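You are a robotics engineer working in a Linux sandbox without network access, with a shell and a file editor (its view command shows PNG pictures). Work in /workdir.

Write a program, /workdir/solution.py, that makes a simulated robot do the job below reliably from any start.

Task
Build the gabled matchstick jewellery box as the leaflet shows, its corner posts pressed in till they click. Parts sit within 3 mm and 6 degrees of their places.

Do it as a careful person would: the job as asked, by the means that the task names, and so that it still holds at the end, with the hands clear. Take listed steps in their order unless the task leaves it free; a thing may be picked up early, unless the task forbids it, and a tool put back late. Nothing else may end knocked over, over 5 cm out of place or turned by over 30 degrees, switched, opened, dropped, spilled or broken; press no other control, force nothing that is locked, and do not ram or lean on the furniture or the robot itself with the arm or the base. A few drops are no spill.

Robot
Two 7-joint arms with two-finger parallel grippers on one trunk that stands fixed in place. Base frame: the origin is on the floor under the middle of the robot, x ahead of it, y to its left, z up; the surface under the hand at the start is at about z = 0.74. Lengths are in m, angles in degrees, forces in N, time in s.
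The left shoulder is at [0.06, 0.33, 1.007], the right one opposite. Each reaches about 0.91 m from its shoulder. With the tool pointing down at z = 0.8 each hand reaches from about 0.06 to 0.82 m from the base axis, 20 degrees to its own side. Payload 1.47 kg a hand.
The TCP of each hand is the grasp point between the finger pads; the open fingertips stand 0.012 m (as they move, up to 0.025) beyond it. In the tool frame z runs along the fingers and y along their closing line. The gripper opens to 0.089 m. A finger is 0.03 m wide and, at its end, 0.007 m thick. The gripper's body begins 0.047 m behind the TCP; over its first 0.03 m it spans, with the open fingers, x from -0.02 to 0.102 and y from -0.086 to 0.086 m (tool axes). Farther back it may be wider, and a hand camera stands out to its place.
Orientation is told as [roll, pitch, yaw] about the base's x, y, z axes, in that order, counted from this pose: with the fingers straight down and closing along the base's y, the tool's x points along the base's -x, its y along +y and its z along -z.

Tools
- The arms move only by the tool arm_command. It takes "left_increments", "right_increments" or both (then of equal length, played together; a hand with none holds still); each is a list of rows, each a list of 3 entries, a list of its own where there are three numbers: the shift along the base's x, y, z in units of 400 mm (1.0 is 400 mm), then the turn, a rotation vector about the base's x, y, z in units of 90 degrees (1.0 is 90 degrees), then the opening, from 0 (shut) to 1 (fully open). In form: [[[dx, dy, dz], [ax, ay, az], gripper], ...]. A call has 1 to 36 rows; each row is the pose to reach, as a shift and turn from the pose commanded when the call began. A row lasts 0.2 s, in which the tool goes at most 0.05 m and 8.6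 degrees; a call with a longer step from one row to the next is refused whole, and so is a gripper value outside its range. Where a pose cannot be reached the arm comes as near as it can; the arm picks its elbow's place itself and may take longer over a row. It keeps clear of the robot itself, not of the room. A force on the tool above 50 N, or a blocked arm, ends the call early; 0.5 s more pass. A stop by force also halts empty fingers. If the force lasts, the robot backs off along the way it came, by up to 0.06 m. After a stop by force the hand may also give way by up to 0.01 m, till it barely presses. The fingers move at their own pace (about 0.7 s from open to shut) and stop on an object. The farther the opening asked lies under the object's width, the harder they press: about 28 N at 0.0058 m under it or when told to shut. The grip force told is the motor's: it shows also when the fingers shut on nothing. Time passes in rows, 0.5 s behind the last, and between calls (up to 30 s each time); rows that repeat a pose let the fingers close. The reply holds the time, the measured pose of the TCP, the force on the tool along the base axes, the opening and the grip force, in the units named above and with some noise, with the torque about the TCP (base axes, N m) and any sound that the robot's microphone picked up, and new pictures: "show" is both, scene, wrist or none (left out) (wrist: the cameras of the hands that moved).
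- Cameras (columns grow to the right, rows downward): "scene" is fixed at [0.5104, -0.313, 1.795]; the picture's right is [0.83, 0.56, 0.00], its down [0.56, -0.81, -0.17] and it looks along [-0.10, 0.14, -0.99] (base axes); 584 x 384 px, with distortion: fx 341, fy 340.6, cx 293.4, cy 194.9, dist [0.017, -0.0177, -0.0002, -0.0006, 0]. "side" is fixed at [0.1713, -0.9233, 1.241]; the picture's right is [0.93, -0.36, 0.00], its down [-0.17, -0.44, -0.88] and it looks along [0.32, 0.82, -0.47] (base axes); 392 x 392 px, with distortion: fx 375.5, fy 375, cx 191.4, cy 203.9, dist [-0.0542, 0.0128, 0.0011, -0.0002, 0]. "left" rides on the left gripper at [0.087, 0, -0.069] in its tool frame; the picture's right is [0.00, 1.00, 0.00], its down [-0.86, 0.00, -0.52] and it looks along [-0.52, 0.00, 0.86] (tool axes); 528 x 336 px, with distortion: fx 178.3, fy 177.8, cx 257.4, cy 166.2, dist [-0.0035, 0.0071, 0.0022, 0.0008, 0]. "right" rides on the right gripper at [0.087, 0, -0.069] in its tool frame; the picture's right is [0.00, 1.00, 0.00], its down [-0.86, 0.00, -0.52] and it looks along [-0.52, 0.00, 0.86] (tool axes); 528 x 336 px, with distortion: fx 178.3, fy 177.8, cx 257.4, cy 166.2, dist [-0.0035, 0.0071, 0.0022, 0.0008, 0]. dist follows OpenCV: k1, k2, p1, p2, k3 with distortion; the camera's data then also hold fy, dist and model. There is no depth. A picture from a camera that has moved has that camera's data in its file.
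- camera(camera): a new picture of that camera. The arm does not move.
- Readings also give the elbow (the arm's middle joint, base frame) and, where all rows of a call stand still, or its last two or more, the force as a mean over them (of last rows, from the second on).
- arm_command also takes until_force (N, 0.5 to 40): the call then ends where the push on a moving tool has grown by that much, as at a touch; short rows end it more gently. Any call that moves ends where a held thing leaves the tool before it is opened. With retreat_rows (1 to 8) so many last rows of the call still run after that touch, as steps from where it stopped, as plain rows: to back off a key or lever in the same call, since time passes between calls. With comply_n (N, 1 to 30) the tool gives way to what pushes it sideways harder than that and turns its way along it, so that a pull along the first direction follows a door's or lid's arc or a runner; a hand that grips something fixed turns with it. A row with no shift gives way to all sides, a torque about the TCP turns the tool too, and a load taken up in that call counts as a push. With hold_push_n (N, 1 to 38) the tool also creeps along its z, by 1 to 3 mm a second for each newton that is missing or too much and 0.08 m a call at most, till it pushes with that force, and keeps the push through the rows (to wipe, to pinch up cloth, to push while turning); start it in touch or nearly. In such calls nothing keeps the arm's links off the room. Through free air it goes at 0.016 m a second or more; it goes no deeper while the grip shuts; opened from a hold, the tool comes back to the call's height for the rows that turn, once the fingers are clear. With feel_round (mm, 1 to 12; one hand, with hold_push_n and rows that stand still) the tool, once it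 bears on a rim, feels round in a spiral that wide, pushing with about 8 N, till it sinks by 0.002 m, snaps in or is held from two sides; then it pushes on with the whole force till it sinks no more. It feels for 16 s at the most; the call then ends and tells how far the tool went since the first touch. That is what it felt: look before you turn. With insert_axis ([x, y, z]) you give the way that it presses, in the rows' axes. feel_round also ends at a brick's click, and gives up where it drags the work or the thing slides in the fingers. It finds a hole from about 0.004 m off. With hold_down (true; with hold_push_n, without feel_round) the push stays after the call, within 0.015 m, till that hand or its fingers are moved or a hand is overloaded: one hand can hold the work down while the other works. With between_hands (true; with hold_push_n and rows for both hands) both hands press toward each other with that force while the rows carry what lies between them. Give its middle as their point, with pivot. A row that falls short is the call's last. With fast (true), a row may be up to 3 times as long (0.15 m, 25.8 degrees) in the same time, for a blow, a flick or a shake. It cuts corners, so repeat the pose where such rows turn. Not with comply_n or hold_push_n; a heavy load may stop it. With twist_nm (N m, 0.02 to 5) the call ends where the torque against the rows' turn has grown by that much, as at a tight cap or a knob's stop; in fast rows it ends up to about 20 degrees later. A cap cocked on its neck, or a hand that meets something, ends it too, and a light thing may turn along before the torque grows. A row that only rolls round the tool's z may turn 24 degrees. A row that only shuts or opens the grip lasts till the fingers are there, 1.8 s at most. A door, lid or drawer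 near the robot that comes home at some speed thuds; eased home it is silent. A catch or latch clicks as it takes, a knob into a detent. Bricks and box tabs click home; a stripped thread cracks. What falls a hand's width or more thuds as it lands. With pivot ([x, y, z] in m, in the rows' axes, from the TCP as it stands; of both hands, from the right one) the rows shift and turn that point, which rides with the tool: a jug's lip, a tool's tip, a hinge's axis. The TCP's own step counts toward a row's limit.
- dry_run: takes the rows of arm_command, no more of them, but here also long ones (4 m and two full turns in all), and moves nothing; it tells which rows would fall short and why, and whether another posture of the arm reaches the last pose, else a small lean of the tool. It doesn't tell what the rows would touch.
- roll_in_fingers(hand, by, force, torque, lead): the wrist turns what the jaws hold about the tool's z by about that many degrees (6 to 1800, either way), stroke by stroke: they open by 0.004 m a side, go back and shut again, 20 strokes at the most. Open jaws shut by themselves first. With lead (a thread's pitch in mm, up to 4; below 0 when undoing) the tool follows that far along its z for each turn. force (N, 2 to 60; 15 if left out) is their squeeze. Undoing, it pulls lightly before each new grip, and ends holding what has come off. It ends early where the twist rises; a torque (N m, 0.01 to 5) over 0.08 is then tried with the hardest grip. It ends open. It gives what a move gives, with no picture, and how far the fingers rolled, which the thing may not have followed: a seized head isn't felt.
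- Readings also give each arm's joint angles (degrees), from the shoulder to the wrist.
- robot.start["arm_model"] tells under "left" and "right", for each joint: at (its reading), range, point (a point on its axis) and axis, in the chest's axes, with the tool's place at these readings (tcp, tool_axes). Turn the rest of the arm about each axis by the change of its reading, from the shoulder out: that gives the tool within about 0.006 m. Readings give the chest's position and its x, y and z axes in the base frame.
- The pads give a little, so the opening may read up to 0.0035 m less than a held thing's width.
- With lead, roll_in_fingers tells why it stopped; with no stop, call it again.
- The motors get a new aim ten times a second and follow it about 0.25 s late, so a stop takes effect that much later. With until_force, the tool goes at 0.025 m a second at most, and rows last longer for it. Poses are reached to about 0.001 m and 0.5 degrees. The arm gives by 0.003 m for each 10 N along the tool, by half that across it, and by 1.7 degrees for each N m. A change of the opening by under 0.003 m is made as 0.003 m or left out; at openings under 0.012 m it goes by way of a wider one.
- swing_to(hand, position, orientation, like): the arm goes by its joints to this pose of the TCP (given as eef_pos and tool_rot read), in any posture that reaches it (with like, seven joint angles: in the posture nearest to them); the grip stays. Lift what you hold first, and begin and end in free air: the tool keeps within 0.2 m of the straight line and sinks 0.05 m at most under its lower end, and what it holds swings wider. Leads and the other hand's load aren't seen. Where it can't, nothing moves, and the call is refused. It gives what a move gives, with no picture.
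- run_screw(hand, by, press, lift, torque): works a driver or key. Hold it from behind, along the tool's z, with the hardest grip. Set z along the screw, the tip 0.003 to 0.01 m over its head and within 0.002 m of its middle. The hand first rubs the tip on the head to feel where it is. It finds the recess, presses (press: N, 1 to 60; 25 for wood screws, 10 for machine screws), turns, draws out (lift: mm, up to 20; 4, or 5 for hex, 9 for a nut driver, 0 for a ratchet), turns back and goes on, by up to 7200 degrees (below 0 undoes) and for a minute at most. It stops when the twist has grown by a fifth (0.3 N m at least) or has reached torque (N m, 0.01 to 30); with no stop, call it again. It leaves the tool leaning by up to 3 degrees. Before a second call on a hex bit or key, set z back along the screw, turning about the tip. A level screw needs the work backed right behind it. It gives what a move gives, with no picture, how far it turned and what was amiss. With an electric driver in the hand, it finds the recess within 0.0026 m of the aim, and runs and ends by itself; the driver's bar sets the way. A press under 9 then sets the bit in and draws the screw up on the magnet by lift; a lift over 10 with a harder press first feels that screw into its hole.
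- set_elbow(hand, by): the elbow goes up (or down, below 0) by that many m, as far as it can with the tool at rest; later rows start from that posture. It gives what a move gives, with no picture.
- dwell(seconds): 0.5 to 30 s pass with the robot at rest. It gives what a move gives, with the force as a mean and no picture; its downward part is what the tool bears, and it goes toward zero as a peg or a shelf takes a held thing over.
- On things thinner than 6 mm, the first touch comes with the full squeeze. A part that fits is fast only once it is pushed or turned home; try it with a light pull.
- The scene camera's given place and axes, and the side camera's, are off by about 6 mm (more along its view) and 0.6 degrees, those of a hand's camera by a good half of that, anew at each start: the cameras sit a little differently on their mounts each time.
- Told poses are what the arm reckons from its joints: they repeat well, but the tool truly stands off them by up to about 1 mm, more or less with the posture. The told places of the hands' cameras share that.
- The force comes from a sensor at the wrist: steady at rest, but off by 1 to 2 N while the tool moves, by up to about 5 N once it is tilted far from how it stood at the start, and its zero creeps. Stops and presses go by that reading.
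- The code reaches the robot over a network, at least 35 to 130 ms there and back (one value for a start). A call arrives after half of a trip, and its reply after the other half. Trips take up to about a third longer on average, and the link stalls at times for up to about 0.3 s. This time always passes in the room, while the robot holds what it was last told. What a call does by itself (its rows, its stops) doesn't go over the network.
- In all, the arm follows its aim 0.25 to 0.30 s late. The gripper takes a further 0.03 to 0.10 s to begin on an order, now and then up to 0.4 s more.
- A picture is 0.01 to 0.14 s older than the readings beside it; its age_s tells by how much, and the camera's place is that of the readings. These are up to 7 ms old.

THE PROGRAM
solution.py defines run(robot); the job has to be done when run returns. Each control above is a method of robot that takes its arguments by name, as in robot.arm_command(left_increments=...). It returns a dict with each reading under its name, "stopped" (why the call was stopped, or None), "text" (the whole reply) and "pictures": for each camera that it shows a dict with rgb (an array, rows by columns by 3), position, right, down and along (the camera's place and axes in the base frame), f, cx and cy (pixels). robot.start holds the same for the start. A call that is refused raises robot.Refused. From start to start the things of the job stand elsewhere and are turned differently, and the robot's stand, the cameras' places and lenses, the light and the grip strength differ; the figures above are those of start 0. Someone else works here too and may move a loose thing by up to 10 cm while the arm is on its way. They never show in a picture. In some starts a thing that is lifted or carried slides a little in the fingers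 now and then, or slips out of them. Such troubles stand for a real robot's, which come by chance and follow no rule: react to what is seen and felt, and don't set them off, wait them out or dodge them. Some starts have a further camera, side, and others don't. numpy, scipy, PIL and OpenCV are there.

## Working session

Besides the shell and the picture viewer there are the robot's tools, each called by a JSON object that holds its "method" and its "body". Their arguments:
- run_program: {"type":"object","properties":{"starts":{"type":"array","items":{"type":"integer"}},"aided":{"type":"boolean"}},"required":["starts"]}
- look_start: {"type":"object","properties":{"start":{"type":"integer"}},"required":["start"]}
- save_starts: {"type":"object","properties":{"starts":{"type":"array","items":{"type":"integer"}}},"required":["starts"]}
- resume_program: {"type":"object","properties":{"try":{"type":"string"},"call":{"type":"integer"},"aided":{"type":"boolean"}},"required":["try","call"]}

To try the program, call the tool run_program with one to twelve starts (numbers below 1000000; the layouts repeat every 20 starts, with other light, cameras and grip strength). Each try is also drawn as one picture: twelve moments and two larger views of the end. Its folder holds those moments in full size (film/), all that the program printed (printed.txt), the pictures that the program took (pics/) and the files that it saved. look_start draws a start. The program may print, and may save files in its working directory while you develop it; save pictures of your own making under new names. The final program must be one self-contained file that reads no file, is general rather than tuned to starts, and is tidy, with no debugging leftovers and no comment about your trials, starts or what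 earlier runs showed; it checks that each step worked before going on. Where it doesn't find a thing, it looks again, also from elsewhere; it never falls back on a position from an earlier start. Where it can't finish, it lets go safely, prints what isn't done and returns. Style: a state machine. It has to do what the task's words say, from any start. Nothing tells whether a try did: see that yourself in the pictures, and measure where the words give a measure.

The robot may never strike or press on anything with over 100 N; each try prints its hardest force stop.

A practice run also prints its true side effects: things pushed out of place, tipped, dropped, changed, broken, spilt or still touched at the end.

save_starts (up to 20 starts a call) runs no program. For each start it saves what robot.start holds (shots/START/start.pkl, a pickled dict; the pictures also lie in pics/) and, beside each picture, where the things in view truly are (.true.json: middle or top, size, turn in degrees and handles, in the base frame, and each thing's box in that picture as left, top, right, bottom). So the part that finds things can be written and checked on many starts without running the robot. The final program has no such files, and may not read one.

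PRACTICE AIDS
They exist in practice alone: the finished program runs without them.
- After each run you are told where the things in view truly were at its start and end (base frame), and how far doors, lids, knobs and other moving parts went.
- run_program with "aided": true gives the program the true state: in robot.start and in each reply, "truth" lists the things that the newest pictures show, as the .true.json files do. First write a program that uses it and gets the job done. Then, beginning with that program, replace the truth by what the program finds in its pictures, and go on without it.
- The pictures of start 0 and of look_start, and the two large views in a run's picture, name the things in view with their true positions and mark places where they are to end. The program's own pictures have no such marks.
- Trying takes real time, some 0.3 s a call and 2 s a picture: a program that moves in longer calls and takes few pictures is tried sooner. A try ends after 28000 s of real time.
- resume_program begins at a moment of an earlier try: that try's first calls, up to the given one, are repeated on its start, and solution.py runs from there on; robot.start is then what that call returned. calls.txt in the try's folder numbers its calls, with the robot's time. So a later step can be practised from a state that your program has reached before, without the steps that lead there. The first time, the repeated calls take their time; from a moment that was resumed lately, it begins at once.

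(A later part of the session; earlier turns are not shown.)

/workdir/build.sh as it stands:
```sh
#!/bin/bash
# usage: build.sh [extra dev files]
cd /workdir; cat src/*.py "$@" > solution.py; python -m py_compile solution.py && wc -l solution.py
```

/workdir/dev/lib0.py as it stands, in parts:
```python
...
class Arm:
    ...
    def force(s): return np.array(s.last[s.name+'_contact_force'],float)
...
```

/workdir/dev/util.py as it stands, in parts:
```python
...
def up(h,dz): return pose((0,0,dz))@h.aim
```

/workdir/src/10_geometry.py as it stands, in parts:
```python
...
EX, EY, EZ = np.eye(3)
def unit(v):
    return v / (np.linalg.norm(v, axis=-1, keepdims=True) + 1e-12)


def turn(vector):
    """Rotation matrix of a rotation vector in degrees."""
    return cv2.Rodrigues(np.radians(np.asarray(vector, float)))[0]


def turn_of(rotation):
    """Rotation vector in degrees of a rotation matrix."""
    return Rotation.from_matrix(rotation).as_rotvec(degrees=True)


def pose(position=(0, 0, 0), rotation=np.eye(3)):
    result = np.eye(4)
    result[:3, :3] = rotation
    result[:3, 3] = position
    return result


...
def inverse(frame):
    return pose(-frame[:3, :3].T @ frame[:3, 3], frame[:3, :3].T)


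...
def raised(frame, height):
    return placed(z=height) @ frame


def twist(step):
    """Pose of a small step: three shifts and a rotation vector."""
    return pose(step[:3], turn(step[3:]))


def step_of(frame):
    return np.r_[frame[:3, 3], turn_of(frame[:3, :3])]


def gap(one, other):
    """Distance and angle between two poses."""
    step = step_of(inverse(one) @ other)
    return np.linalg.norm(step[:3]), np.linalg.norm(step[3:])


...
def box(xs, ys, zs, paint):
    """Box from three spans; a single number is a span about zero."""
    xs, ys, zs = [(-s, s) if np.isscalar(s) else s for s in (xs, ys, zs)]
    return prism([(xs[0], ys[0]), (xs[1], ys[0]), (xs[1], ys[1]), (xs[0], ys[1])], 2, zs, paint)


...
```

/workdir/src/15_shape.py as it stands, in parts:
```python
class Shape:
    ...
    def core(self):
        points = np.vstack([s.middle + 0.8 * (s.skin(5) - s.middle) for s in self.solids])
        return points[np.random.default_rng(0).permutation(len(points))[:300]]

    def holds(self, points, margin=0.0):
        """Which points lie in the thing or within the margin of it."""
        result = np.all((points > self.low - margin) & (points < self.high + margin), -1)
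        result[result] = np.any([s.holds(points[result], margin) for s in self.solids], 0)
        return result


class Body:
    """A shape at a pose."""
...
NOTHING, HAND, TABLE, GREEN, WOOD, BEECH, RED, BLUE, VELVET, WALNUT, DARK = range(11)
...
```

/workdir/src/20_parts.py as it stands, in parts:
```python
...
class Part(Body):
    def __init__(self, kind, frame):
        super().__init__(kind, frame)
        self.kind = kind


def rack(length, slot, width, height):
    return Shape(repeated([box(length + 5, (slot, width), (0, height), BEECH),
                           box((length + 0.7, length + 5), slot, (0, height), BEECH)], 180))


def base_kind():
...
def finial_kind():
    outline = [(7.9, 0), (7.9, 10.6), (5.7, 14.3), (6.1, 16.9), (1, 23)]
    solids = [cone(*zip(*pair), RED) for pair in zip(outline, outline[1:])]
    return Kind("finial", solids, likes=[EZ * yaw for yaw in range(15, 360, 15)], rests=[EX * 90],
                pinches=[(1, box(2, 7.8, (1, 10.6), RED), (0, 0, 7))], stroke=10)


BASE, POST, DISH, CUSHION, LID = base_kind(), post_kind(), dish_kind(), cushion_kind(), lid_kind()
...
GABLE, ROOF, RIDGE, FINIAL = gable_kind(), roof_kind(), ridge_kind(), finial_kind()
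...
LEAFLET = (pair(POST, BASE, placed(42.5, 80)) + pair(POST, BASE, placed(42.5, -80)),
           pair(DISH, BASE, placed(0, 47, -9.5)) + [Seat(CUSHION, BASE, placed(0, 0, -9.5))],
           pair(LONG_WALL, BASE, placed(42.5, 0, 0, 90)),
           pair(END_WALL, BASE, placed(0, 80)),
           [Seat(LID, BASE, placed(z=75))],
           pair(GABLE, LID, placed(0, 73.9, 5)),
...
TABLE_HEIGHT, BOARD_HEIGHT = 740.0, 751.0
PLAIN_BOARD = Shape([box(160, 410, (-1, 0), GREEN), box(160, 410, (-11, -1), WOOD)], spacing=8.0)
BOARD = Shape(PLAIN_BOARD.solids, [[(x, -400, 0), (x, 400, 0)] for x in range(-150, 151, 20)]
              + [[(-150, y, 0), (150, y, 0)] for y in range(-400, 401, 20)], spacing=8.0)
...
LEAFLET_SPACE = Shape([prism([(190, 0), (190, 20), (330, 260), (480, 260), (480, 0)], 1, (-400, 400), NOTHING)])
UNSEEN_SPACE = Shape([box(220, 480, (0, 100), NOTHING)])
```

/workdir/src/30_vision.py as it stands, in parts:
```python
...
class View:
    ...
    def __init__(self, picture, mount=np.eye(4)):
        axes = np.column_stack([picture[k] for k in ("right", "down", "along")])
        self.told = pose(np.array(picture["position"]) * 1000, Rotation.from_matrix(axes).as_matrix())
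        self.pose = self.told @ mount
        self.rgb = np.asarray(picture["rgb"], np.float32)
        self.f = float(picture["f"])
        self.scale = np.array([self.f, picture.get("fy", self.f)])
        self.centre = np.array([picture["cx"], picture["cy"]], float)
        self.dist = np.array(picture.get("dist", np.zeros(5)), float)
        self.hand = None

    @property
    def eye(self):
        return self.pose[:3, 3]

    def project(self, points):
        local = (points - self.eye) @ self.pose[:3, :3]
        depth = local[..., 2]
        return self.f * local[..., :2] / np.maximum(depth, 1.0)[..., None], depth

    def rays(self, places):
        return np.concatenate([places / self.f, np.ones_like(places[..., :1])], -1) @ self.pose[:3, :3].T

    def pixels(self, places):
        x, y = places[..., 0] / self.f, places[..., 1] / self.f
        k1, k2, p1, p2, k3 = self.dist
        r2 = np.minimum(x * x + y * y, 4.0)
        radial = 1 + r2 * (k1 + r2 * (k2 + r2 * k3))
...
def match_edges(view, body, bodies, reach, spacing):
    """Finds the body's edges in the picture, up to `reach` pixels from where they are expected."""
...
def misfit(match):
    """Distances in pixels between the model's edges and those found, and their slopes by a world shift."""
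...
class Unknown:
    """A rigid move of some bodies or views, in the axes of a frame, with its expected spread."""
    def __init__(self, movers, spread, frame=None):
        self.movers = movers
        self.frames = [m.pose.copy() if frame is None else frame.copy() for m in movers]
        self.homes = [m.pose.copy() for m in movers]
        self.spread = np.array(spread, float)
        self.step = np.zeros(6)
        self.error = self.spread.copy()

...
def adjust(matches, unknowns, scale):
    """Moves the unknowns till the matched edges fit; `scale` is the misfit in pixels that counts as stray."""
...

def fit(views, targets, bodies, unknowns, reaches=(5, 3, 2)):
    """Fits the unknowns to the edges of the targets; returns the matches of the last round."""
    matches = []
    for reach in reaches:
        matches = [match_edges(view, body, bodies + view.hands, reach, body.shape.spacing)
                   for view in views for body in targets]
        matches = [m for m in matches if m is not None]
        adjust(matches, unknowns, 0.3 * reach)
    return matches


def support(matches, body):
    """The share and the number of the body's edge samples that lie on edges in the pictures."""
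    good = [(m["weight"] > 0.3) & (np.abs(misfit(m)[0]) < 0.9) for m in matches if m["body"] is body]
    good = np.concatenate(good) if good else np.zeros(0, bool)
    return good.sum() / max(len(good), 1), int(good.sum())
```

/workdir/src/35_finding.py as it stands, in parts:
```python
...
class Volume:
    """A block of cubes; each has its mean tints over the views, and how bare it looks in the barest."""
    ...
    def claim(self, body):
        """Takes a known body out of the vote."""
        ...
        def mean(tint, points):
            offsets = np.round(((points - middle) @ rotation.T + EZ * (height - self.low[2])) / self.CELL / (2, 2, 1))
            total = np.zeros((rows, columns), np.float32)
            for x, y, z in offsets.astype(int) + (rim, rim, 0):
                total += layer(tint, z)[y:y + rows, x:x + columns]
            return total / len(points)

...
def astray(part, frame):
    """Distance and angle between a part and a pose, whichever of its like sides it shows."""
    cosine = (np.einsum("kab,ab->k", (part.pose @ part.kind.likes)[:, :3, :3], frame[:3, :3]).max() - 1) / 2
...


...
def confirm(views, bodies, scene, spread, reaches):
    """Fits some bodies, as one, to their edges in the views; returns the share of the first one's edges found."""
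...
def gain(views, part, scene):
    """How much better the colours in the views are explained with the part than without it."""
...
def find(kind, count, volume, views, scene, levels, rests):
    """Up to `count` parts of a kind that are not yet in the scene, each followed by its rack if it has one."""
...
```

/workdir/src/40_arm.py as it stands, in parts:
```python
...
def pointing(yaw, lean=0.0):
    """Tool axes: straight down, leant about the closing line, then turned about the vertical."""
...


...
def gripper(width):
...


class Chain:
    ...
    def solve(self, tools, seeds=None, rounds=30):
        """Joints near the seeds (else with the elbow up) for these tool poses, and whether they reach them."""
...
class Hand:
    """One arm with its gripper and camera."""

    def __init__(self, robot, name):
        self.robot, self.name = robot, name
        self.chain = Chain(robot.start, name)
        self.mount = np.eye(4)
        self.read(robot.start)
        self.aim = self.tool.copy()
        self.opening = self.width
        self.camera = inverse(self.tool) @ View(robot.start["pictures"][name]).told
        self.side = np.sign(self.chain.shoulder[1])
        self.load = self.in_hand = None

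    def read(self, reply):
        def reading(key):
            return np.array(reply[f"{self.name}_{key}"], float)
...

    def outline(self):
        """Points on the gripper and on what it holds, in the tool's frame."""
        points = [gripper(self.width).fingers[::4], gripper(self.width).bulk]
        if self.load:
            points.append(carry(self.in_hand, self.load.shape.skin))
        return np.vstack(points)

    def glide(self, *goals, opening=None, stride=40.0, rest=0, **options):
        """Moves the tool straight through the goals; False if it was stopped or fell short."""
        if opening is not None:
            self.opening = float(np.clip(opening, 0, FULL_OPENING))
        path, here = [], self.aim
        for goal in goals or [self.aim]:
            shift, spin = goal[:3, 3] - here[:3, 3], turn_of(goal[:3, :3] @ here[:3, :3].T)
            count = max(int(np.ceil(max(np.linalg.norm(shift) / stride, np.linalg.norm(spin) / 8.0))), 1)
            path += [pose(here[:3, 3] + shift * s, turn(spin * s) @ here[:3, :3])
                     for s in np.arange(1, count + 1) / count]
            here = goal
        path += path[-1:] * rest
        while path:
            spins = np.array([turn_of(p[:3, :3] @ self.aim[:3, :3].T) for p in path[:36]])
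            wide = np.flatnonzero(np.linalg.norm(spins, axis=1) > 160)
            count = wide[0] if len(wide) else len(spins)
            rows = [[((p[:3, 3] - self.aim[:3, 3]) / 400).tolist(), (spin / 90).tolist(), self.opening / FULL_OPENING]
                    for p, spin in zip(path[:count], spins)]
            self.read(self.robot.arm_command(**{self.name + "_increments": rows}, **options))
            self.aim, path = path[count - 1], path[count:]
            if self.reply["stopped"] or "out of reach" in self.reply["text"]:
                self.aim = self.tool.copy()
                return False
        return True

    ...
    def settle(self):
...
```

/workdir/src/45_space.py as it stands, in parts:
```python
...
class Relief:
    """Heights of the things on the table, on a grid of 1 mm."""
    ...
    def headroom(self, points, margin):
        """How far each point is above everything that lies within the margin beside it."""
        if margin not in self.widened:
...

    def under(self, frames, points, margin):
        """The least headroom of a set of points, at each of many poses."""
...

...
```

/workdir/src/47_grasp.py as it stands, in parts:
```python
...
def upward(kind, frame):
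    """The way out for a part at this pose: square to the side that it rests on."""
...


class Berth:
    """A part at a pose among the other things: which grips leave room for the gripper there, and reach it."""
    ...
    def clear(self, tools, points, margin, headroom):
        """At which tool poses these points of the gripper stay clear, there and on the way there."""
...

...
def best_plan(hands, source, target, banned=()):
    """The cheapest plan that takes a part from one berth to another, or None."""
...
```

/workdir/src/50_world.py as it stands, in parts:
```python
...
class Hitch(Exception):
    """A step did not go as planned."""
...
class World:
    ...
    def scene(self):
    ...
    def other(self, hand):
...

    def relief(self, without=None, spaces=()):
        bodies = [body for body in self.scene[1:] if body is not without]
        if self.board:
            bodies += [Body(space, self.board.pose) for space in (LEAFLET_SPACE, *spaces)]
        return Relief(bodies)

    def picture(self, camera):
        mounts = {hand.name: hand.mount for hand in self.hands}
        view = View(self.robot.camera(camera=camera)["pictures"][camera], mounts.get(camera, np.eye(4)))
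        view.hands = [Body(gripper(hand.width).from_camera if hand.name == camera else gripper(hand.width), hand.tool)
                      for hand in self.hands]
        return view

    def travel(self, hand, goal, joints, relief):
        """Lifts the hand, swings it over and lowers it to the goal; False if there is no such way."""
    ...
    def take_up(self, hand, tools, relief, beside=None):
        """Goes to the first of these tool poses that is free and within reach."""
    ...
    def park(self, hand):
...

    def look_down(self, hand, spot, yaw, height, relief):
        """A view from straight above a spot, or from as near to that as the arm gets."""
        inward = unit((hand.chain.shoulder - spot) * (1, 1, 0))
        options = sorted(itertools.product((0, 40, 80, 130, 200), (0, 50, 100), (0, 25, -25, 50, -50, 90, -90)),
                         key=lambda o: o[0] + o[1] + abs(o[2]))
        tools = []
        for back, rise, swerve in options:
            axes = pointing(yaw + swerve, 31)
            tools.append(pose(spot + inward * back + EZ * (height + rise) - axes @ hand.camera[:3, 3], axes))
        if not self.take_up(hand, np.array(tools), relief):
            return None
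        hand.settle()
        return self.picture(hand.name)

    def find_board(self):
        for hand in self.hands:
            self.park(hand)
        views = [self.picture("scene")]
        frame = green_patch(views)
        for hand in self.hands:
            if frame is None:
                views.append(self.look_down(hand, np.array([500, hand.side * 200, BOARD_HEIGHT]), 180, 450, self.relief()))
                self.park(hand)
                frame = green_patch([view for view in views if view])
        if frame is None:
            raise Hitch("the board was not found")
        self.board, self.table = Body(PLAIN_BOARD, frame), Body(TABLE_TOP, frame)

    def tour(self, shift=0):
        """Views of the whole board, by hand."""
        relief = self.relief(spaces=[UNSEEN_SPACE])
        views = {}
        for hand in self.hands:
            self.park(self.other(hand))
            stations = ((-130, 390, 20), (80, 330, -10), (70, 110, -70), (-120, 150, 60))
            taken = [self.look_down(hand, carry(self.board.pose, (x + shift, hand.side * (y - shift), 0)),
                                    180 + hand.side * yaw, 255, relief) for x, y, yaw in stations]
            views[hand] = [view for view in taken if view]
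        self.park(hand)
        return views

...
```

```bash
cd /workdir && python - <<'EOF'
s=open('/workdir/src/20_parts.py').read()
s=s.replace("pinches=[(1, box(2, 7.8, (1, 10.6), RED), (0, 0, 7))], stroke=10)","pinches=[(1, box(2, 7.8, (1, 10.6), RED), (0, 0, 7)), (2, box(2, 2, (0, 23), RED), (0, 0, 11.5))],\n                stroke=10)")
s=s.replace('''        super().__init__(kind, frame)
        self.kind = kind
''','''        super().__init__(kind, frame)
        self.kind = kind
        self.vague = False

    @property
    def flat(self):
        """Whether it lies level, the usual way up."""
        return (self.pose @ self.kind.likes)[:, 2, 2].max() > 0.998
''')
open('/workdir/src/20_parts.py','w').write(s)

s=open('/workdir/src/30_vision.py').read()
s=s.replace('''def fit(views, targets, bodies, unknowns, reaches=(5, 3, 2)):
    """Fits the unknowns to the edges of the targets; returns the matches of the last round."""''','''def fit(views, targets, bodies, unknowns, reaches, settled=()):
    """Fits the unknowns to the edges of the targets and to matches made before; returns the last matches."""''')
s=s.replace("adjust(matches, unknowns, 0.3 * reach)","adjust(matches + list(settled), unknowns, 0.3 * reach)")
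s=s.replace("        self.hand = None\n","        self.hands = []\n")
s=s.replace("        self.homes = [m.pose.copy() for m in movers]\n","")
open('/workdir/src/30_vision.py','w').write(s)

s=open('/workdir/src/40_arm.py').read()
s=s.replace("        self.mount = np.eye(4)\n","        self.mount, self.shift = np.eye(4), np.eye(4)\n")
s=s.replace('''    """One arm with its gripper and camera."""
''','''    """One arm with its gripper and camera.

    tool:    the pose that the robot reports; aim is the one it was last told
    mount:   how the camera truly sits, from its told place
    shift:   takes reported poses to where the camera last saw them to be
    in_hand: the pose of the load in the tool's frame
    """
''')
s=s.replace('''    def outline(self):''','''    @property
    def seen(self):
        return self.shift @ self.tool

    def tool_for(self, frame):
        """The pose to tell the robot for the load to be at this one."""
        return inverse(self.shift) @ frame @ inverse(self.in_hand)

    def outline(self):''')
s=s.replace('''            self.aim, path = path[count - 1], path[count:]
''','''            self.aim, path = path[count - 1], path[count:]
''')
s+='''
    def set_opening(self, opening):
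        if abs(opening - self.opening) > 1:
            self.glide(opening=opening, rest=1)

    def poise(self, goal):
        """Brings the tool exactly to the goal; only a move of some length, from above, lands that well."""
        for _ in range(4):
            self.glide(raised(goal, 3), goal, rest=1)
            lowest = self.in_hand @ pose(self.load.kind.middle - EZ * self.load.kind.high[2] / 2)
            miss = np.linalg.norm(((self.tool - goal) @ lowest)[:2, 3])
            if miss < 0.3 and gap(self.tool, goal)[1] < 0.5:
                return
            self.aim = self.aim @ twist(step_of(inverse(self.aim) @ self.tool) * (0.5 if miss < 0.7 else 1))

    def lower(self, heights, force):
        """Goes down by these distances, one in each row, till the push has grown by the force."""
        return self.glide(*[raised(self.aim, -height) for height in heights], until_force=force)
'''
open('/workdir/src/40_arm.py','w').write(s)

s=open('/workdir/src/50_world.py').read()
s=s.replace('''    def relief(self, without=None, spaces=()):
        bodies = [body for body in self.scene[1:] if body is not without]
        if self.board:
            bodies += [Body(space, self.board.pose) for space in (LEAFLET_SPACE, *spaces)]
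        return Relief(bodies)
''','''    def relief(self, without=None, spaces=(LEAFLET_SPACE,)):
        bodies = [body for body in self.scene[1:] if body is not without]
        return Relief(bodies + [Body(space, self.board.pose) for space in spaces if self.board])
''')
a=s.index('    def look_down');b=s.index('    def find_board')
s=s[:a]+'''    def make_way(self, hand):
        """Parks the other hand, and this one first if it stands in the way."""
        try:
            self.park(self.other(hand))
        except Hitch:
            self.park(hand)
            self.park(self.other(hand))

    def look_down(self, hand, spot, yaw, height, relief):
        """A view from straight above a spot, or from as near to that as the arm gets."""
        inward = unit((hand.chain.shoulder - spot) * (1, 1, 0))
        options = sorted(itertools.product((0, 40, 80, 130, 200), (0, 40, 80, 130), (0, 25, -25, 50, -50, 90, -90)),
                         key=lambda o: o[0] + o[1] + abs(o[2]))
        tools = []
        for back, rise, swerve in options:
            axes = pointing(yaw + swerve, 24)
            tools.append(pose(spot + inward * back + EZ * (height + rise) - axes @ hand.camera[:3, 3], axes))
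        if not self.take_up(hand, np.array(tools), relief):
            return None
        hand.set_opening(0)
        hand.settle()
        return self.picture(hand.name)

'''+s[b:]
a=s.index('    def tour')
s=s[:a]+'''    def tour(self, shift):
        """Views of the whole board, with each hand's camera fitted to them."""
        relief = self.relief(spaces=(LEAFLET_SPACE, UNSEEN_SPACE))
        views = {}
        for hand in self.hands:
            self.make_way(hand)
            stations = ((-170, 400, -20), (50, 400, 30), (80, 230, -30), (60, 70, -70), (-140, 70, -20), (-150, 240, 40))
            taken = [self.look_down(hand, carry(self.board.pose, (x + shift, hand.side * (y - shift), 0)),
                                    180 + hand.side * yaw, 240, relief) for x, y, yaw in stations]
            views[hand] = [view for view in taken if view]
        return self.calibrate(views)

    def close_ups(self, spot):
        """Views of a spot from three sides."""
        relief = self.relief()
        for hand in sorted(self.hands, key=lambda h: np.linalg.norm(spot - h.chain.shoulder)):
            self.make_way(hand)
            toward = spot - hand.chain.shoulder
            yaw = np.degrees(np.arctan2(toward[1], toward[0]))
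            taken = [self.look_down(hand, spot + turn(EZ * yaw) @ (x, y, 0), 180 + yaw, 160, relief)
                     for x, y in ((0, 70), (-80, 0), (0, -70))]
            views = [view for view in taken if view]
            if len(views) > 1:
                self.locate(views)
                return views
        return []

    def calibrate(self, views):
        """Fits the place of the board, and that of each camera on its hand, to the outline and grid of the mat."""
        every = sum(views.values(), [])
        mounts = [Unknown(taken, (3, 3, 3, 0.4, 0.4, 0.4)) for taken in views.values()]
        stand = Unknown(self.scene, (10, 10, 0.3, 0.02, 0.02, 1), self.board.pose)
        for self.board.shape, reaches in ((PLAIN_BOARD, (20, 12, 6)), (BOARD, (4, 3, 2))):
            fit(every, [self.board], self.scene, mounts + [stand], reaches)
        for hand, mount in zip(views, mounts):
            hand.mount = hand.mount @ twist(mount.step)
        for view in every:
            fit([view], [self.board], self.scene, [Unknown([view], VIEW_SPREAD / 2)], (2, 2))
        return every

    def locate(self, views, held=(), movable=()):
        """Fits the views to the board and the box; returns the unknowns and the matches."""
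        unknowns = [Unknown([view], VIEW_SPREAD) for view in views] + list(movable)
        matches = fit(views, [self.board] + self.built, self.scene + list(held), unknowns, (4, 2.5, 1.5))
        share, count = support(matches, self.board)
        if count > 40 and share < 0.35:
            raise Lost("the board is not where it was")
        return unknowns, matches

    def look(self, hands, movable=()):
        """Views from these hands where they stand, with the unknowns and matches that place them."""
        reply = self.robot.dwell(seconds=0.5)
        for hand in self.hands:
            hand.read(reply)
            if hand.load:
                hand.load.pose = hand.seen @ hand.in_hand
        views = [self.picture(hand.name) for hand in hands]
        unknowns, matches = self.locate(views, [hand.load for hand in self.hands if hand.load], movable)
        self.note(hands, views)
        return views, unknowns, matches

    @staticmethod
    def note(hands, views):
        for hand, view in zip(hands, views):
            hand.shift = view.pose @ inverse(view.told @ hand.mount)

    def watch(self, worker, goal):
        """Brings the other hand's camera to where it sees the load that is about to go down to the goal."""
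        observer, load = self.other(worker), worker.load
        points = carry(raised(goal, load.kind.stroke + 3), load.kind.core[:60])
        points = points[np.argsort(points[:, 2])[:30]]
        spot = points.mean(0)
        tool = worker.tool_for(raised(goal, load.kind.stroke + 3))
        relief = self.relief()
        options = []
        for azimuth, elevation, distance in itertools.product(range(0, 360, 20), (15, 28, 40, 52), (175, 210, 260)):
            back = turn(EZ * azimuth) @ turn(EY * -elevation) @ EX
            eye = spot + back * distance
            sights = points + (eye - points) * np.linspace(0.03, 0.8, 40)[:, None, None]
            hidden = (relief.headroom(sights, 1) < 0) | gripper(worker.width).holds(carry(inverse(tool), sights))
            merit = (1.1 - hidden.any(0).mean()) * (0.25 + abs(back @ tool[:3, 1])) / distance
            for roll in (0, 45, -45):
                right = unit(np.cross(EZ, back))
                axes = np.column_stack([right, np.cross(right, back), -back]) @ turn(EZ * roll) @ turn(EX * -8)
                options.append((merit * (1 - abs(roll) / 400), pose(eye, axes) @ inverse(observer.camera)))
        tools = np.array([tool for _, tool in sorted(options, key=lambda option: -option[0])])
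        tools = tools[np.linalg.norm(tools[:, :3, 3] - 250 * tools[:, :3, 2] - observer.chain.shoulder, axis=1) < 720]
        postures = worker.chain.solve(np.array([worker.tool, worker.tool_for(goal), raised(worker.tool, 40)]),
                                      worker.joints)[0]
        observer.set_opening(0)
        around = Relief([Body(load.kind, frame) for frame in (goal, worker.seen @ worker.in_hand)], relief)
        return self.take_up(observer, tools, around, postures)

    def take_stock(self, views, centre, reach, thorough):
        """Within reach of the centre, checks the loose parts and looks for all that are missing."""
        for part in [part for part in self.loose if np.all(np.abs(part.middle - centre)[:2] < reach)]:
            before = part.pose
            if confirm(views, [part], self.scene, FLAT / 3 if part.flat else FREE / 3, (2, 2)) < 0.4:
                part.pose = before
                if gain(views, part, [body for body in self.scene if body is not part]) < 0.35:
                    self.loose.remove(part)
        volume = Volume(views, np.r_[centre[:2] - reach, TABLE_HEIGHT - 3], np.r_[centre[:2] + reach, TABLE_HEIGHT + 110])
        for body in self.scene[2:]:
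            volume.claim(body)
        for kind, count in self.missing():
            rests = range(len(kind.rests) if thorough or kind is FINIAL else 1)
            for part, *rack in find(kind, count, volume, views, self.scene, (TABLE_HEIGHT, BOARD_HEIGHT), rests):
                (self.built if kind is BASE else self.loose).append(part)
                part.vague = np.max(reach) > 200 and (kind is FINIAL or not part.flat)
                self.racks += [r for r in rack if all(gap(r.pose, known.pose)[0] > 15 for known in self.racks)]
                for body in [part] + rack:
                    volume.claim(body)

    def missing(self):
        counts = [(kind, count - sum(part.kind is kind for part in self.built + self.loose)) for kind, count in KIT]
        return [(kind, count) for kind, count in counts if count > 0]
'''
s=s.replace('''KIT = (''','''class Lost(Hitch):
    """Things are not where they were thought to be."""


VIEW_SPREAD = np.array([1, 1, 1, 0.15, 0.15, 0.15])
KIT = (''')
s=s.replace("Body(gripper(hand.width).from_camera if hand.name == camera else gripper(hand.width), hand.tool)","Body(gripper(hand.width).from_camera if hand.name == camera else gripper(hand.width), hand.tool)")
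open('/workdir/src/50_world.py','w').write(s)
EOF
cat > src/60_builder.py <<'EOF'


# --------------------------------------------------------------------------
# The state machine.
# --------------------------------------------------------------------------

class Job:
    """One part on its way to a seat or, with no seat, to a stop where it can be taken anew."""

    def __init__(self, part, plan, seat, carrier, stroke):
        self.part, self.plan, self.hand, self.seat, self.carrier, self.stroke = part, plan, plan.hand, seat, carrier, stroke
        self.place = inverse(carrier.pose) @ plan.put
        self.watchers = [plan.hand]
        self.attempts = 0

    @property
    def goal(self):
        return self.carrier.pose @ self.place


class Builder:
    """Each state is a method that returns the next one."""

    def __init__(self, robot):
        self.world = World(robot)
        self.steps = [list(step) for step in LEAFLET]
        self.job = self.spot = None
        self.banned = set()
        self.hitches = self.surveys = 0

    def run(self):
        state = self.begin
        while state:
            try:
                state = state()
            except Hitch as hitch:
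                print(f"Hitch: {hitch}.")
                self.hitches += 1
                state = None

    def begin(self):
        self.world.find_board()
        return self.survey

    def survey(self):
        """Looks over the whole board, from other places each time."""
        world = self.world
        views = world.tour((0, 30, -30)[self.surveys % 3])
        world.take_stock(views, world.board.pose[:3, 3], np.array([225, 495]), self.surveys > 0)
        self.surveys += 1
        return self.survey if world.missing() and self.surveys < 2 else self.choose

    def inspect(self):
        """Looks closely round a spot for the parts that are missing."""
        views = self.world.close_ups(self.spot)
        if views:
            self.world.take_stock(views, self.spot, np.array([135, 135]), True)
        return self.choose

    def choose(self):
        """Picks the next part, its seat, the hand and the grip."""
        world = self.world
        seats = next((step for step in self.steps if step), None)
        if seats is None:
            return self.finish
        parts = [part for part in world.loose if any(part.kind is seat.kind for seat in seats)]
        if not parts or not world.built:
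            raise Lost(f"no {seats[0].kind.name} was found")
        for part in parts:
            if part.vague:
                world.loose.remove(part)
                self.spot = part.middle
                return self.inspect
        seats = sorted(seats, key=lambda seat: (seat.kind is CUSHION, -self.frame_of(seat)[0, 3]))
        seats = [seat for seat in seats if any(part.kind is seat.kind for part in parts)]
        awkward = [part for part in parts if not part.flat]
        pairs = itertools.product(awkward[:1], seats) if awkward else itertools.product(parts, seats[:1])
        pairs = [(part, seat) for part, seat in pairs if part.kind is seat.kind]
        self.job = self.direct_job(pairs)
        if self.job is None:
            raise Hitch(f"there is no way to take the {pairs[0][0].kind.name}")
        self.job.part.pose = self.job.plan.pick
        return self.approach

    def carrier_of(self, seat):
        return next(part for part in self.world.built if part.kind is seat.carrier)

    def frame_of(self, seat):
        return self.carrier_of(seat).pose @ seat.place

    def direct_job(self, pairs):
        jobs = []
        for spaces in ((LEAFLET_SPACE,), ()):
            for part, seat in pairs:
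                relief = self.world.relief(part, spaces)
                source = Berth(part.kind, part.pose, relief, 35, upward(part.kind, part.pose))
                target = Berth(part.kind, self.frame_of(seat), relief, part.kind.stroke + 20)
                plan = best_plan(self.world.hands, source, target, self.banned)
                if plan:
                    jobs.append(Job(part, plan, seat, self.carrier_of(seat), part.kind.stroke))
            if jobs:
                return min(jobs, key=lambda job: job.plan.cost)
        return None

    def approach(self):
        """Brings the open fingers over the part and checks that it is still there."""
        world, part, plan, hand = self.world, self.job.part, self.job.plan, self.job.hand
        world.make_way(hand)
        hand.set_opening(plan.pick_opening)
        relief = world.relief()
        over = pose(upward(part.kind, part.pose) * 25) @ part.pose @ plan.grip
        over = raised(over, max(15 - relief.under(over[None], hand.outline(), 12)[0], 0))
        if not world.travel(hand, over, hand.chain.solve(over, plan.pick_joints)[0][0], relief):
            self.banned.add(plan.key)
            return self.choose
        views = world.look([hand])[0]
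        before = part.pose
        share = confirm(views, [part], world.scene, FLAT / 2 if part.flat else FREE / 4, (5, 3, 2))
        TRACE("pick", views, part, share, before)
        if share < 0.4 or astray(part, before)[0] > 5:
            world.loose.remove(part)
            self.spot = part.middle
            return self.inspect
        return self.grasp

    def grasp(self):
        """Goes down round the part, closes and lifts it."""
        world, part, plan, hand = self.world, self.job.part, self.job.plan, self.job.hand
        tool = inverse(hand.shift) @ part.pose @ plan.grip
        above = pose(upward(part.kind, part.pose) * 25) @ tool
        free = hand.glide(raised(above, max(hand.aim[2, 3] - above[2, 3] - 3, 0)), above, tool, stride=4.5, rest=1, until_force=7)
        if not free:
            hand.glide(raised(hand.aim, 40))
            raise Lost(f"the fingers met something beside the {part.kind.name}")
        hand.glide(opening=0, rest=2)
        if abs(hand.width - plan.width) > 2.5:
            raise Lost(f"the fingers did not close on the {part.kind.name}")
        world.loose.remove(part)
        hand.load, hand.in_hand = part, inverse(hand.seen) @ part.pose
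        hand.glide(raised(hand.aim, 6), raised(hand.aim, 16), stride=4, until_force=20)
        self.check_load()
        return self.carry

    def check_load(self):
        if abs(self.job.hand.width - self.job.plan.width) > 2.5:
            raise Lost(f"the {self.job.part.kind.name} has left the fingers")

    def carry(self):
        """Takes the part to above its place and brings the other camera there."""
        world, job, hand = self.world, self.job, self.job.hand
        relief = world.relief()
        over = raised(job.goal, job.stroke + 8) @ inverse(hand.in_hand)
        over = raised(over, max(15 - relief.under(over[None], hand.outline(), 12)[0], 0))
        if not world.travel(hand, over, hand.chain.solve(over, job.plan.put_joints)[0][0], relief):
            raise Hitch(f"there is no way over for the {job.part.kind.name}")
        self.check_load()
        hand.shift = np.eye(4)
        if world.watch(hand, job.goal):
            job.watchers.append(world.other(hand))
        return self.align

    def measure(self):
        """Finds how the part lies in the fingers, and the box beneath it."""
        world, job, hand, part = self.world, self.job, self.job.hand, self.job.part
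        movable = [Unknown(world.built, (0.5, 0.5, 0.2, 0.03, 0.03, 0.2), world.built[0].pose)]
        if job.carrier.shape not in (BASE, BOARD):
            movable.append(Unknown([job.carrier], (0.3, 0.3, 0.2, 0.1, 0.1, 0.2)))
        views, unknowns, settled = world.look(job.watchers, movable)
        self.check_load()
        part.pose = hand.seen @ hand.in_hand
        slide = Unknown([part], (2, 0.5, 2, 0.5, 3, 0.5), hand.seen)
        matches = fit(views, [part], world.scene + [part], unknowns + [slide], (5, 3, 2, 1.5), settled)
        world.note(job.watchers, views)
        hand.in_hand = inverse(hand.seen) @ part.pose
        TRACE("measure", views, part, matches + settled, slide, job)

    def align(self):
        """Brings the part just over the mouth of its place."""
        job, hand = self.job, self.job.hand
        for _ in range(4):
            self.measure()
            mouth = raised(job.goal, job.stroke + 2.5)
            miss = np.abs(carry(job.part.pose, job.part.kind.corners) - carry(mouth, job.part.kind.corners)).max(0)
            if miss[:2].max() < 0.45 and miss[2] < 1.5:
                break
            tool = hand.tool_for(mouth)
            hand.glide(raised(tool, max(hand.aim[2, 3] - tool[2, 3], 3)))
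            hand.poise(tool)
        return self.insert

    def height(self):
        """How far the held part is above its place."""
        hand, middle = self.job.hand, self.job.part.kind.middle
        return carry(hand.seen @ hand.in_hand, middle)[2] - carry(self.job.goal, middle)[2]

    def insert(self):
        """Lowers the part, slowly at the mouth and at the bottom, till it rests."""
        job, hand = self.job, self.job.hand
        depth = self.height()
        heights = np.r_[np.arange(1, 7), np.arange(10, depth - 4, 4.5), np.arange(max(depth - 3, 7), depth + 2.5)]
        hand.lower(heights, 4)
        TRACE("insert", hand, self.height())
        return self.press if job.part.kind is POST else self.release

    def press(self):
        hand = self.job.hand
        for _ in range(6):
            hand.lower(np.arange(1, 3), 35)
            TRACE("insert", hand, self.height())
            if "click" in hand.reply["text"]:
                break
        hand.glide(hand.tool.copy())
        return self.release

    def release(self):
        """Lets go and lifts the hand clear."""
        job, hand = self.job, self.job.hand
        job.part.pose = hand.seen @ hand.in_hand
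        hand.glide(opening=max(job.plan.put_opening, 14), rest=1)
        hand.load = None
        hand.glide(raised(hand.aim, 40), stride=10)
        return self.verify

    def verify(self):
        """Checks that the part sits in its seat."""
        world, job, part = self.world, self.job, self.job.part
        world.loose.append(part)
        views = world.look(job.watchers)[0]
        part.pose = job.goal
        share = confirm(views, [part], world.scene, FREE / 3, (4, 3, 2))
        distance, angle = astray(part, job.goal)
        TRACE("verify", views, part, share, job)
        world.loose.remove(part)
        world.built.append(part)
        next(step for step in self.steps if step).remove(job.seat)
        self.banned.clear()
        return self.choose

    def finish(self):
        for hand in self.world.hands:
            self.world.make_way(hand)
        return None


def run(robot):
    Builder(robot).run()
EOF
cat > dev/trace.py <<'EOF'


# ---- development only ----
import time, pickle, os, sys
np.set_printoptions(precision=2, suppress=True, linewidth=200)
_T0 = time.time(); _N = [0]; _LOG = open('log.txt', 'w', buffering=1); _CALLS = [0]
def LOG(*a): print(*a, file=_LOG)
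def _extra(text):
    return [l for l in text.split('\n') if not any(k in l for k in ('_eef_pos', '_tool_rot', '_contact_force', '_moment', '_width', '_grasp_force', '_joint angles', '_elbow', 'chest ', 'clock:', 'joints allow', 'mean force'))]
def _overlay(view, matches, part, scale=3):
    im = cv2.resize(view.rgb.astype(np.uint8)[:, :, ::-1], None, fx=scale, fy=scale, interpolation=cv2.INTER_CUBIC)
    for m in matches:
        if m['view'] is not view: continue
        r, _, P = misfit(m); pl = view.project(P)[0]
        a = (view.pixels(pl) + 0.5) * scale - 0.5
        for p, w, rr in zip(a, m['weight'], r):
            col = (255, 0, 255) if w < 0.3 else ((255, 255, 0) if m['body'] is not part else (0, 255, 0)) if abs(rr) < 0.9 else (0, 255, 255)
            cv2.circle(im, tuple(np.round(p * 16).astype(int)), 16, col, -1, cv2.LINE_AA, 4)
    c = view.pixels(view.project(part.middle)[0]) * scale
    x0 = int(np.clip(c[0] - 300, 0, im.shape[1] - 600)); y0 = int(np.clip(c[1] - 250, 0, im.shape[0] - 500))
    return im[y0:y0 + 500, x0:x0 + 600]
def _save(tag, views, matches, part):
    _N[0] += 1
    name = '%03d_%s.jpg' % (_N[0], tag); cv2.imwrite(name, np.hstack([_overlay(v, matches, part) for v in views])); return name
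_TRUTH = {}
_NAMES = {'cushion': 'ring cushion', 'dish': 'earring dish', 'lid': 'lid board', 'gable': 'gable end', 'post': 'corner post'}
def _true(part):
    ts = [t for t in _TRUTH.get('last', []) if t['name'] == _NAMES.get(part.kind.name, part.kind.name)]
    if not ts: return ''
    t = min(ts, key=lambda t: np.linalg.norm(np.array(t['centre']) * 1000 - part.middle))
    return 'true-seen %s tilt %s' % ((np.array(t['centre']) * 1000 - part.middle).round(1), t['tilt'])
def TRACE(tag, *a):
    B = _TRUTH['builder']
    if isinstance(tag, Kind):
        if a[1] > 0.4: LOG('      find', tag.name, 'score %.2f share %.2f gain %.2f' % a[:3], a[3].middle.round(1), 'up', a[3].pose[2, :3])
    elif tag in ('pick', 'verify'):
        views, part, share, ref = a
        ms = [m for m in (match_edges(v, part, B.world.scene + v.hands, 2, 3) for v in views) if m]
        ref = ref if tag == 'pick' else ref.goal
        LOG('   ', tag, part.kind.name, 'share %.2f' % share, 'off', part.middle - carry(ref, part.kind.middle), turn_of(part.pose[:3, :3] @ ref[:3, :3].T), 'shift', B.job.hand.seen[:3, 3] - B.job.hand.tool[:3, 3], _true(part), _save(tag, views, ms, part))
    elif tag == 'measure':
        views, part, ms, slide, job = a
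        LOG('    measure', 'share %.2f n %d' % support(ms, part), 'slide', slide.step, '+-', slide.error[[0, 2, 4]], 'off', part.middle - carry(job.goal, part.kind.middle), turn_of(part.pose[:3, :3] @ job.goal[:3, :3].T), _true(part), _save(tag, views, ms, part))
    elif tag == 'insert':
        h = a[0]
        LOG('    insert h %.2f' % a[1], 'F', h.force, 'w %.1f' % h.width, 'lat', ((h.seen @ h.in_hand)[:3, 3] - B.job.goal[:3, 3])[:2])
    else:
        LOG('   ', tag, *a)
class _Spy:
    def __init__(self, robot): self._r = robot; self.start = robot.start; self.Refused = robot.Refused
    def __getattr__(self, name):
        f = getattr(self._r, name)
        def call(**k):
            try: r = f(**k)
            except self._r.Refused as e:
                LOG('      REFUSED', name, str(e)[:200]); raise
            _CALLS[0] += 1
            if r.get('truth'): _TRUTH['last'] = r['truth']
            ex = _extra(r['text']) if name != 'camera' else ''
            if ex or r['stopped']: LOG('      #%d' % _CALLS[0], name, r['stopped'] or '', str(ex)[:260])
            return r
        return call
def _wrap(name):
    f = getattr(Builder, name)
    def g(self):
        j = self.job
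        info = ''
        if name == 'approach':
            ln = lambda t: np.degrees(np.arccos(np.clip(-t[2, 2], -1, 1)))
            info = '%s %s cost %.1f lean %.0f/%.0f w %.0f open %.0f/%.0f at %s to %s' % (j.part.kind.name, j.hand.name, j.plan.cost, ln(j.plan.pick @ j.plan.grip), ln(j.plan.put @ j.plan.grip), j.plan.width, j.plan.pick_opening, j.plan.put_opening, j.part.middle.round(0), j.goal[:3, 3].round(0))
        if name == 'align': info = 'watchers %d' % len(j.watchers)
        LOG('#%d %.0fs' % (_CALLS[0], time.time() - _T0), name, info)
        try: return f(self)
        except Hitch as e:
            LOG('    HITCH', e); raise
    g.__name__ = name
    setattr(Builder, name, g)
for _n in 'begin survey inspect choose approach grasp carry align insert press release verify finish recover give_up'.split():
    if hasattr(Builder, _n): _wrap(_n)
def run(robot):
    b = _TRUTH['builder'] = Builder(_Spy(robot))
    if 'SETUP' in globals(): SETUP(b)
    b.run()
    LOG('END #%d %.0fs' % (_CALLS[0], time.time() - _T0), 'left', [s.kind.name for st in b.steps for s in st])
    print('END #%d %.0fs' % (_CALLS[0], time.time() - _T0), 'hitches', b.hitches, 'left', len([s for st in b.steps for s in st]))
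EOF
cat > dev/only_posts.py <<'EOF'
def SETUP(b): b.steps=b.steps[:1]
EOF
./build.sh dev/trace.py dev/only_posts.py
```

```text
1829 solution.py
```

{"method": "run_program", "body": {"starts": [7], "aided": true}}

```text
start 7: the program ran to its end; ended at 260 s after 187 calls; force stops 0; side effects: house post1 is still touched; picture: runs/015_start7/film.png
truly, at the start (base frame, m): ring cushion middle [0.382, -0.183, 0.763], turned -90.0 degrees; earring dish middle [0.49, -0.381, 0.763], turned -84.0 degrees; earring dish middle [0.382, -0.327, 0.763], turned -90.0 degrees; long wall middle [0.627, 0.245, 0.788], turned -90.0 degrees; long wall middle [0.58, 0.245, 0.788], turned -90.0 degrees; end wall middle [0.533, 0.3, 0.788], turned -90.0 degrees; end wall middle [0.533, 0.19, 0.788], turned -90.0 degrees; lid board middle [0.412, -0.025, 0.769], turned -90.0 degrees; gable end middle [0.432, 0.25, 0.778], turned -90.0 degrees; gable end middle [0.484, 0.25, 0.778], turned 90.0 degrees; roof panel middle [0.53, -0.25, 0.762], turned -90.0 degrees; roof panel middle [0.64, -0.259, 0.762], turned 89.0 degrees; ridge middle [0.635, -0.405, 0.769], turned -141.0 degrees; finial middle [0.425, -0.404, 0.762], turned 127.0 degrees; finial middle [0.513, -0.463, 0.747], turned 175.0 degrees; corner post middle [0.373, 0.345, 0.794], turned -90.0 degrees
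truly, at the end (base frame, m): ring cushion middle [0.382, -0.183, 0.763], turned -90.0 degrees; earring dish middle [0.49, -0.381, 0.763], turned -84.0 degrees; earring dish middle [0.382, -0.327, 0.763], turned -90.0 degrees; long wall middle [0.627, 0.245, 0.788], turned -90.0 degrees; long wall middle [0.58, 0.245, 0.788], turned -90.0 degrees; end wall middle [0.533, 0.3, 0.788], turned -90.0 degrees; end wall middle [0.533, 0.19, 0.788], turned -90.0 degrees; lid board middle [0.412, -0.025, 0.769], turned -90.0 degrees; gable end middle [0.432, 0.25, 0.778], turned -90.0 degrees; gable end middle [0.484, 0.25, 0.778], turned 90.0 degrees; roof panel middle [0.53, -0.25, 0.762], turned -90.0 degrees; roof panel middle [0.64, -0.259, 0.762], turned 89.0 degrees; ridge middle [0.636, -0.405, 0.769], turned -141.0 degrees; finial middle [0.425, -0.404, 0.763], turned 127.0 degrees; finial middle [0.513, -0.463, 0.747], turned 175.0 degrees; corner post middle [0.373, 0.345, 0.794], turned -90.0 degrees
Hitch: the board is not where it was.
END #187 375s hitches 1 left 2
```

```bash
cd /workdir; grep -v "find" runs/015_start7/log.txt | cut -c1-260; grep "find post" runs/015_start7/log.txt
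```

```text
#0 0s begin 
#5 7s survey 
#53 84s choose 
#53 86s approach post right cost 0.2 lean 0/0 w 18 open 34/34 at [372. 190. 794.] to [ 612. -104.  767.]
    pick post share 0.88 off [0.3  0.26 0.01] [ 0.  -0.   0.2] shift [-1.49  0.15  0.77] true-seen [  0.4 155.    0.2] tilt 0 001_pick.jpg
#58 107s grasp 
#61 116s carry 
#66 139s align watchers 2
    measure share 0.51 n 118 slide [-1.15  0.43  0.77  0.46  0.47 -0.07] +- [0.39 0.35 0.29] off [-0.57 -0.11 23.68] [ 0.56  0.58 -0.02] true-seen [-238.5  449.3  -29.7] tilt 0 002_measure.jpg
    measure share 0.49 n 110 slide [ 0.01  0.41  0.26  0.01  0.43 -0.02] +- [0.43 0.4  0.26] off [ 0.34  0.23 11.57] [ 0.5   0.09 -0.02] true-seen [-239.4  448.9  -17.6] tilt 0 003_measure.jpg
    measure share 0.50 n 108 slide [-0.28 -0.03  0.23  0.01  0.43 -0.11] +- [0.45 0.42 0.27] off [ 0.28 -0.42 10.57] [ 0.62 -0.17  0.1 ] true-seen [-239.4  449.5  -16.7] tilt 0 004_measure.jpg
    measure share 0.50 n 107 slide [-1.31 -0.16  1.31  0.21  0.98 -0.15] +- [0.48 0.44 0.28] off [-0.1  -0.7  10.26] [0.91 0.05 0.26] true-seen [-239.   449.8  -16.3] tilt 0 005_measure.jpg
#96 179s insert 
      #97 arm_command stopped in row 9 (right hand): the force on the tool changed by as much as was asked; the commanded pose now lies on the row's line, as far along as the tool got ["stopped in row 9 (right hand): the force on the tool changed by as much as
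    insert h 5.13 F [ 0.  -0.5  0. ] w 17.9 lat [-0.05  0.12]
#97 183s press 
    insert h 5.32 F [-1.9 -0.9  3.8] w 17.9 lat [ 0.65 -0.08]
    insert h 5.33 F [-3.3 -1.6  6.8] w 17.9 lat [ 0.85 -0.09]
    insert h 5.23 F [-3.6 -1.1  9.6] w 17.9 lat [0.76 0.02]
    insert h 5.12 F [-5.2 -1.9 12.6] w 17.9 lat [0.85 0.02]
    insert h 5.12 F [-6.4 -2.3 15.6] w 17.9 lat [0.95 0.02]
    insert h 5.12 F [-7.9 -3.  18.8] w 17.9 lat [1.15 0.12]
#104 203s release 
#106 209s verify 
    verify post share 0.68 off [ 0.13 -0.38  0.37] [-0.05  0.03  1.32] shift [-1.28  0.89  1.28] true-seen [-239.2  449.4   -6.4] tilt 0 006_verify.jpg
#109 211s choose 
#109 212s approach post right cost 0.2 lean 0/0 w 18 open 34/34 at [372. 242. 794.] to [612.  56. 767.]
    pick post share 0.88 off [0.22 0.65 0.  ] [-0.   -0.    0.13] shift [-1.94  0.19  0.39] true-seen [  0.4 102.8   0.2] tilt 0 007_pick.jpg
#116 223s grasp 
#119 234s carry 
#126 251s align watchers 2
    measure share 0.57 n 134 slide [ 0.51  1.11  2.19  0.37 -0.46 -0.04] +- [0.28 0.29 0.29] off [-0.55  0.91 22.94] [-0.23  0.61 -0.01] true-seen [-238.1  288.3  -28.9] tilt 0 008_measure.jpg
    measure share 0.58 n 140 slide [-1.03 -0.12  0.62  0.08  0.78 -0.16] +- [0.3  0.3  0.21] off [-0.22 -0.22 10.98] [0.54 0.02 0.15] true-seen [-238.5  289.4  -16.9] tilt 0 009_measure.jpg
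    measure share 0.56 n 136 slide [-0.93 -0.04  1.19  0.04  1.02 -0.14] +- [0.31 0.31 0.23] off [ 0.16 -0.19 10.8 ] [ 1.14 -0.27  0.3 ] true-seen [-238.9  289.5  -16.6] tilt 0 010_measure.jpg
    measure share 0.56 n 129 slide [ 0.55  0.13 -0.4   0.07 -1.08 -0.02] +- [0.39 0.39 0.3 ] off [-3.6  -4.44 12.5 ] [-1.34  0.12  0.25] true-seen [-238.6  289.2  -18. ] tilt 0 011_measure.jpg
#148 281s insert 
      #149 arm_command stopped in row 7 (right hand): the force on the tool changed by as much as was asked; the commanded pose now lies on the row's line, as far along as the tool got ["stopped in row 7 (right hand): the force on the tool changed by as much a
    insert h 8.46 F [ 0.  -0.4  0.7] w 17.9 lat [0.06 0.1 ]
#149 284s press 
    insert h 8.46 F [-0.8 -1.   3.5] w 17.9 lat [0.05 0.11]
    insert h 8.36 F [-1.8 -1.9  6.2] w 17.9 lat [0.15 0.11]
    insert h 8.36 F [-3.1 -2.7  9. ] w 17.9 lat [0.25 0.21]
    insert h 8.36 F [-2.9 -2.5 10.7] w 17.9 lat [0.37 0.22]
    insert h 8.36 F [-4.2 -3.3 13.5] w 17.9 lat [0.46 0.42]
    insert h 8.36 F [-4.7 -3.6 15.8] w 17.9 lat [0.67 0.72]
#156 305s release 
#158 310s verify 
    verify post share 0.80 off [ 0.29 -0.02 -0.25] [ 0.32 -1.44 -2.63] shift [-1.38  0.86  1.3 ] true-seen [-242.5  284.8   -5.2] tilt 0 012_verify.jpg
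#161 312s choose 
#161 313s approach post right cost 0.4 lean 0/12 w 18 open 34/34 at [372. 294. 794.] to [513.  69. 767.]
    pick post share 0.79 off [0.15 0.6  0.  ] [ 0.   -0.    0.03] shift [-2.15  0.35  0.59] true-seen [ 0.4 50.8  0.3] tilt 0 013_pick.jpg
#168 324s grasp 
#171 334s carry 
#176 356s align watchers 2
    measure share 0.49 n 98 slide [-1.07  0.5   0.13  0.74 -0.46  0.01] +- [0.41 0.4  0.31] off [ 7690.83 -1412.63   279.16] [0.75 0.84 0.01] true-seen [-139.9  274.3  -25.5] tilt 0 014_measure.jpg
      #180 arm_command  ['right hand out of reach, approached as far as the arm can: row 11 (row 11: the arm would meet the other arm; short by 0.039 m and 0.0 degrees)']
      #181 arm_command  ['right hand out of reach, approached as far as the arm can: row 1 (row 1: the arm would meet the other arm; short by 0.04 m and 0.0 degrees)']
      #182 arm_command  ['right hand out of reach, approached as far as the arm can: row 1 (row 1: the arm would meet the other arm; short by 0.04 m and 0.0 degrees)']
      #183 arm_command  ['right hand out of reach, approached as far as the arm can: row 1 (row 1: the arm would meet the other arm; short by 0.04 m and 0.0 degrees)']
      #184 arm_command  ['right hand out of reach, approached as far as the arm can: row 1 (row 1: the arm would meet the other arm; short by 0.04 m and 0.0 degrees)']
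    HITCH the board is not where it was
END #187 375s left ['post', 'post']
      find post score 0.67 share 0.81 gain 0.79 [372.3 345.8 793.7] up [-0.  0.  1.]
      find post score 0.65 share 0.74 gain 0.91 [372.3 189.7 793.8] up [0. 0. 1.]
      find post score 0.63 share 0.69 gain 0.89 [372.4 293.6 793.7] up [-0.  0.  1.]
      find post score 0.66 share 0.70 gain 0.85 [372.4 241.5 793.8] up [-0.  0.  1.]
      find post score 0.61 share 0.69 gain 0.89 [372.4 293.6 793.7] up [ 0. -0.  1.]
```

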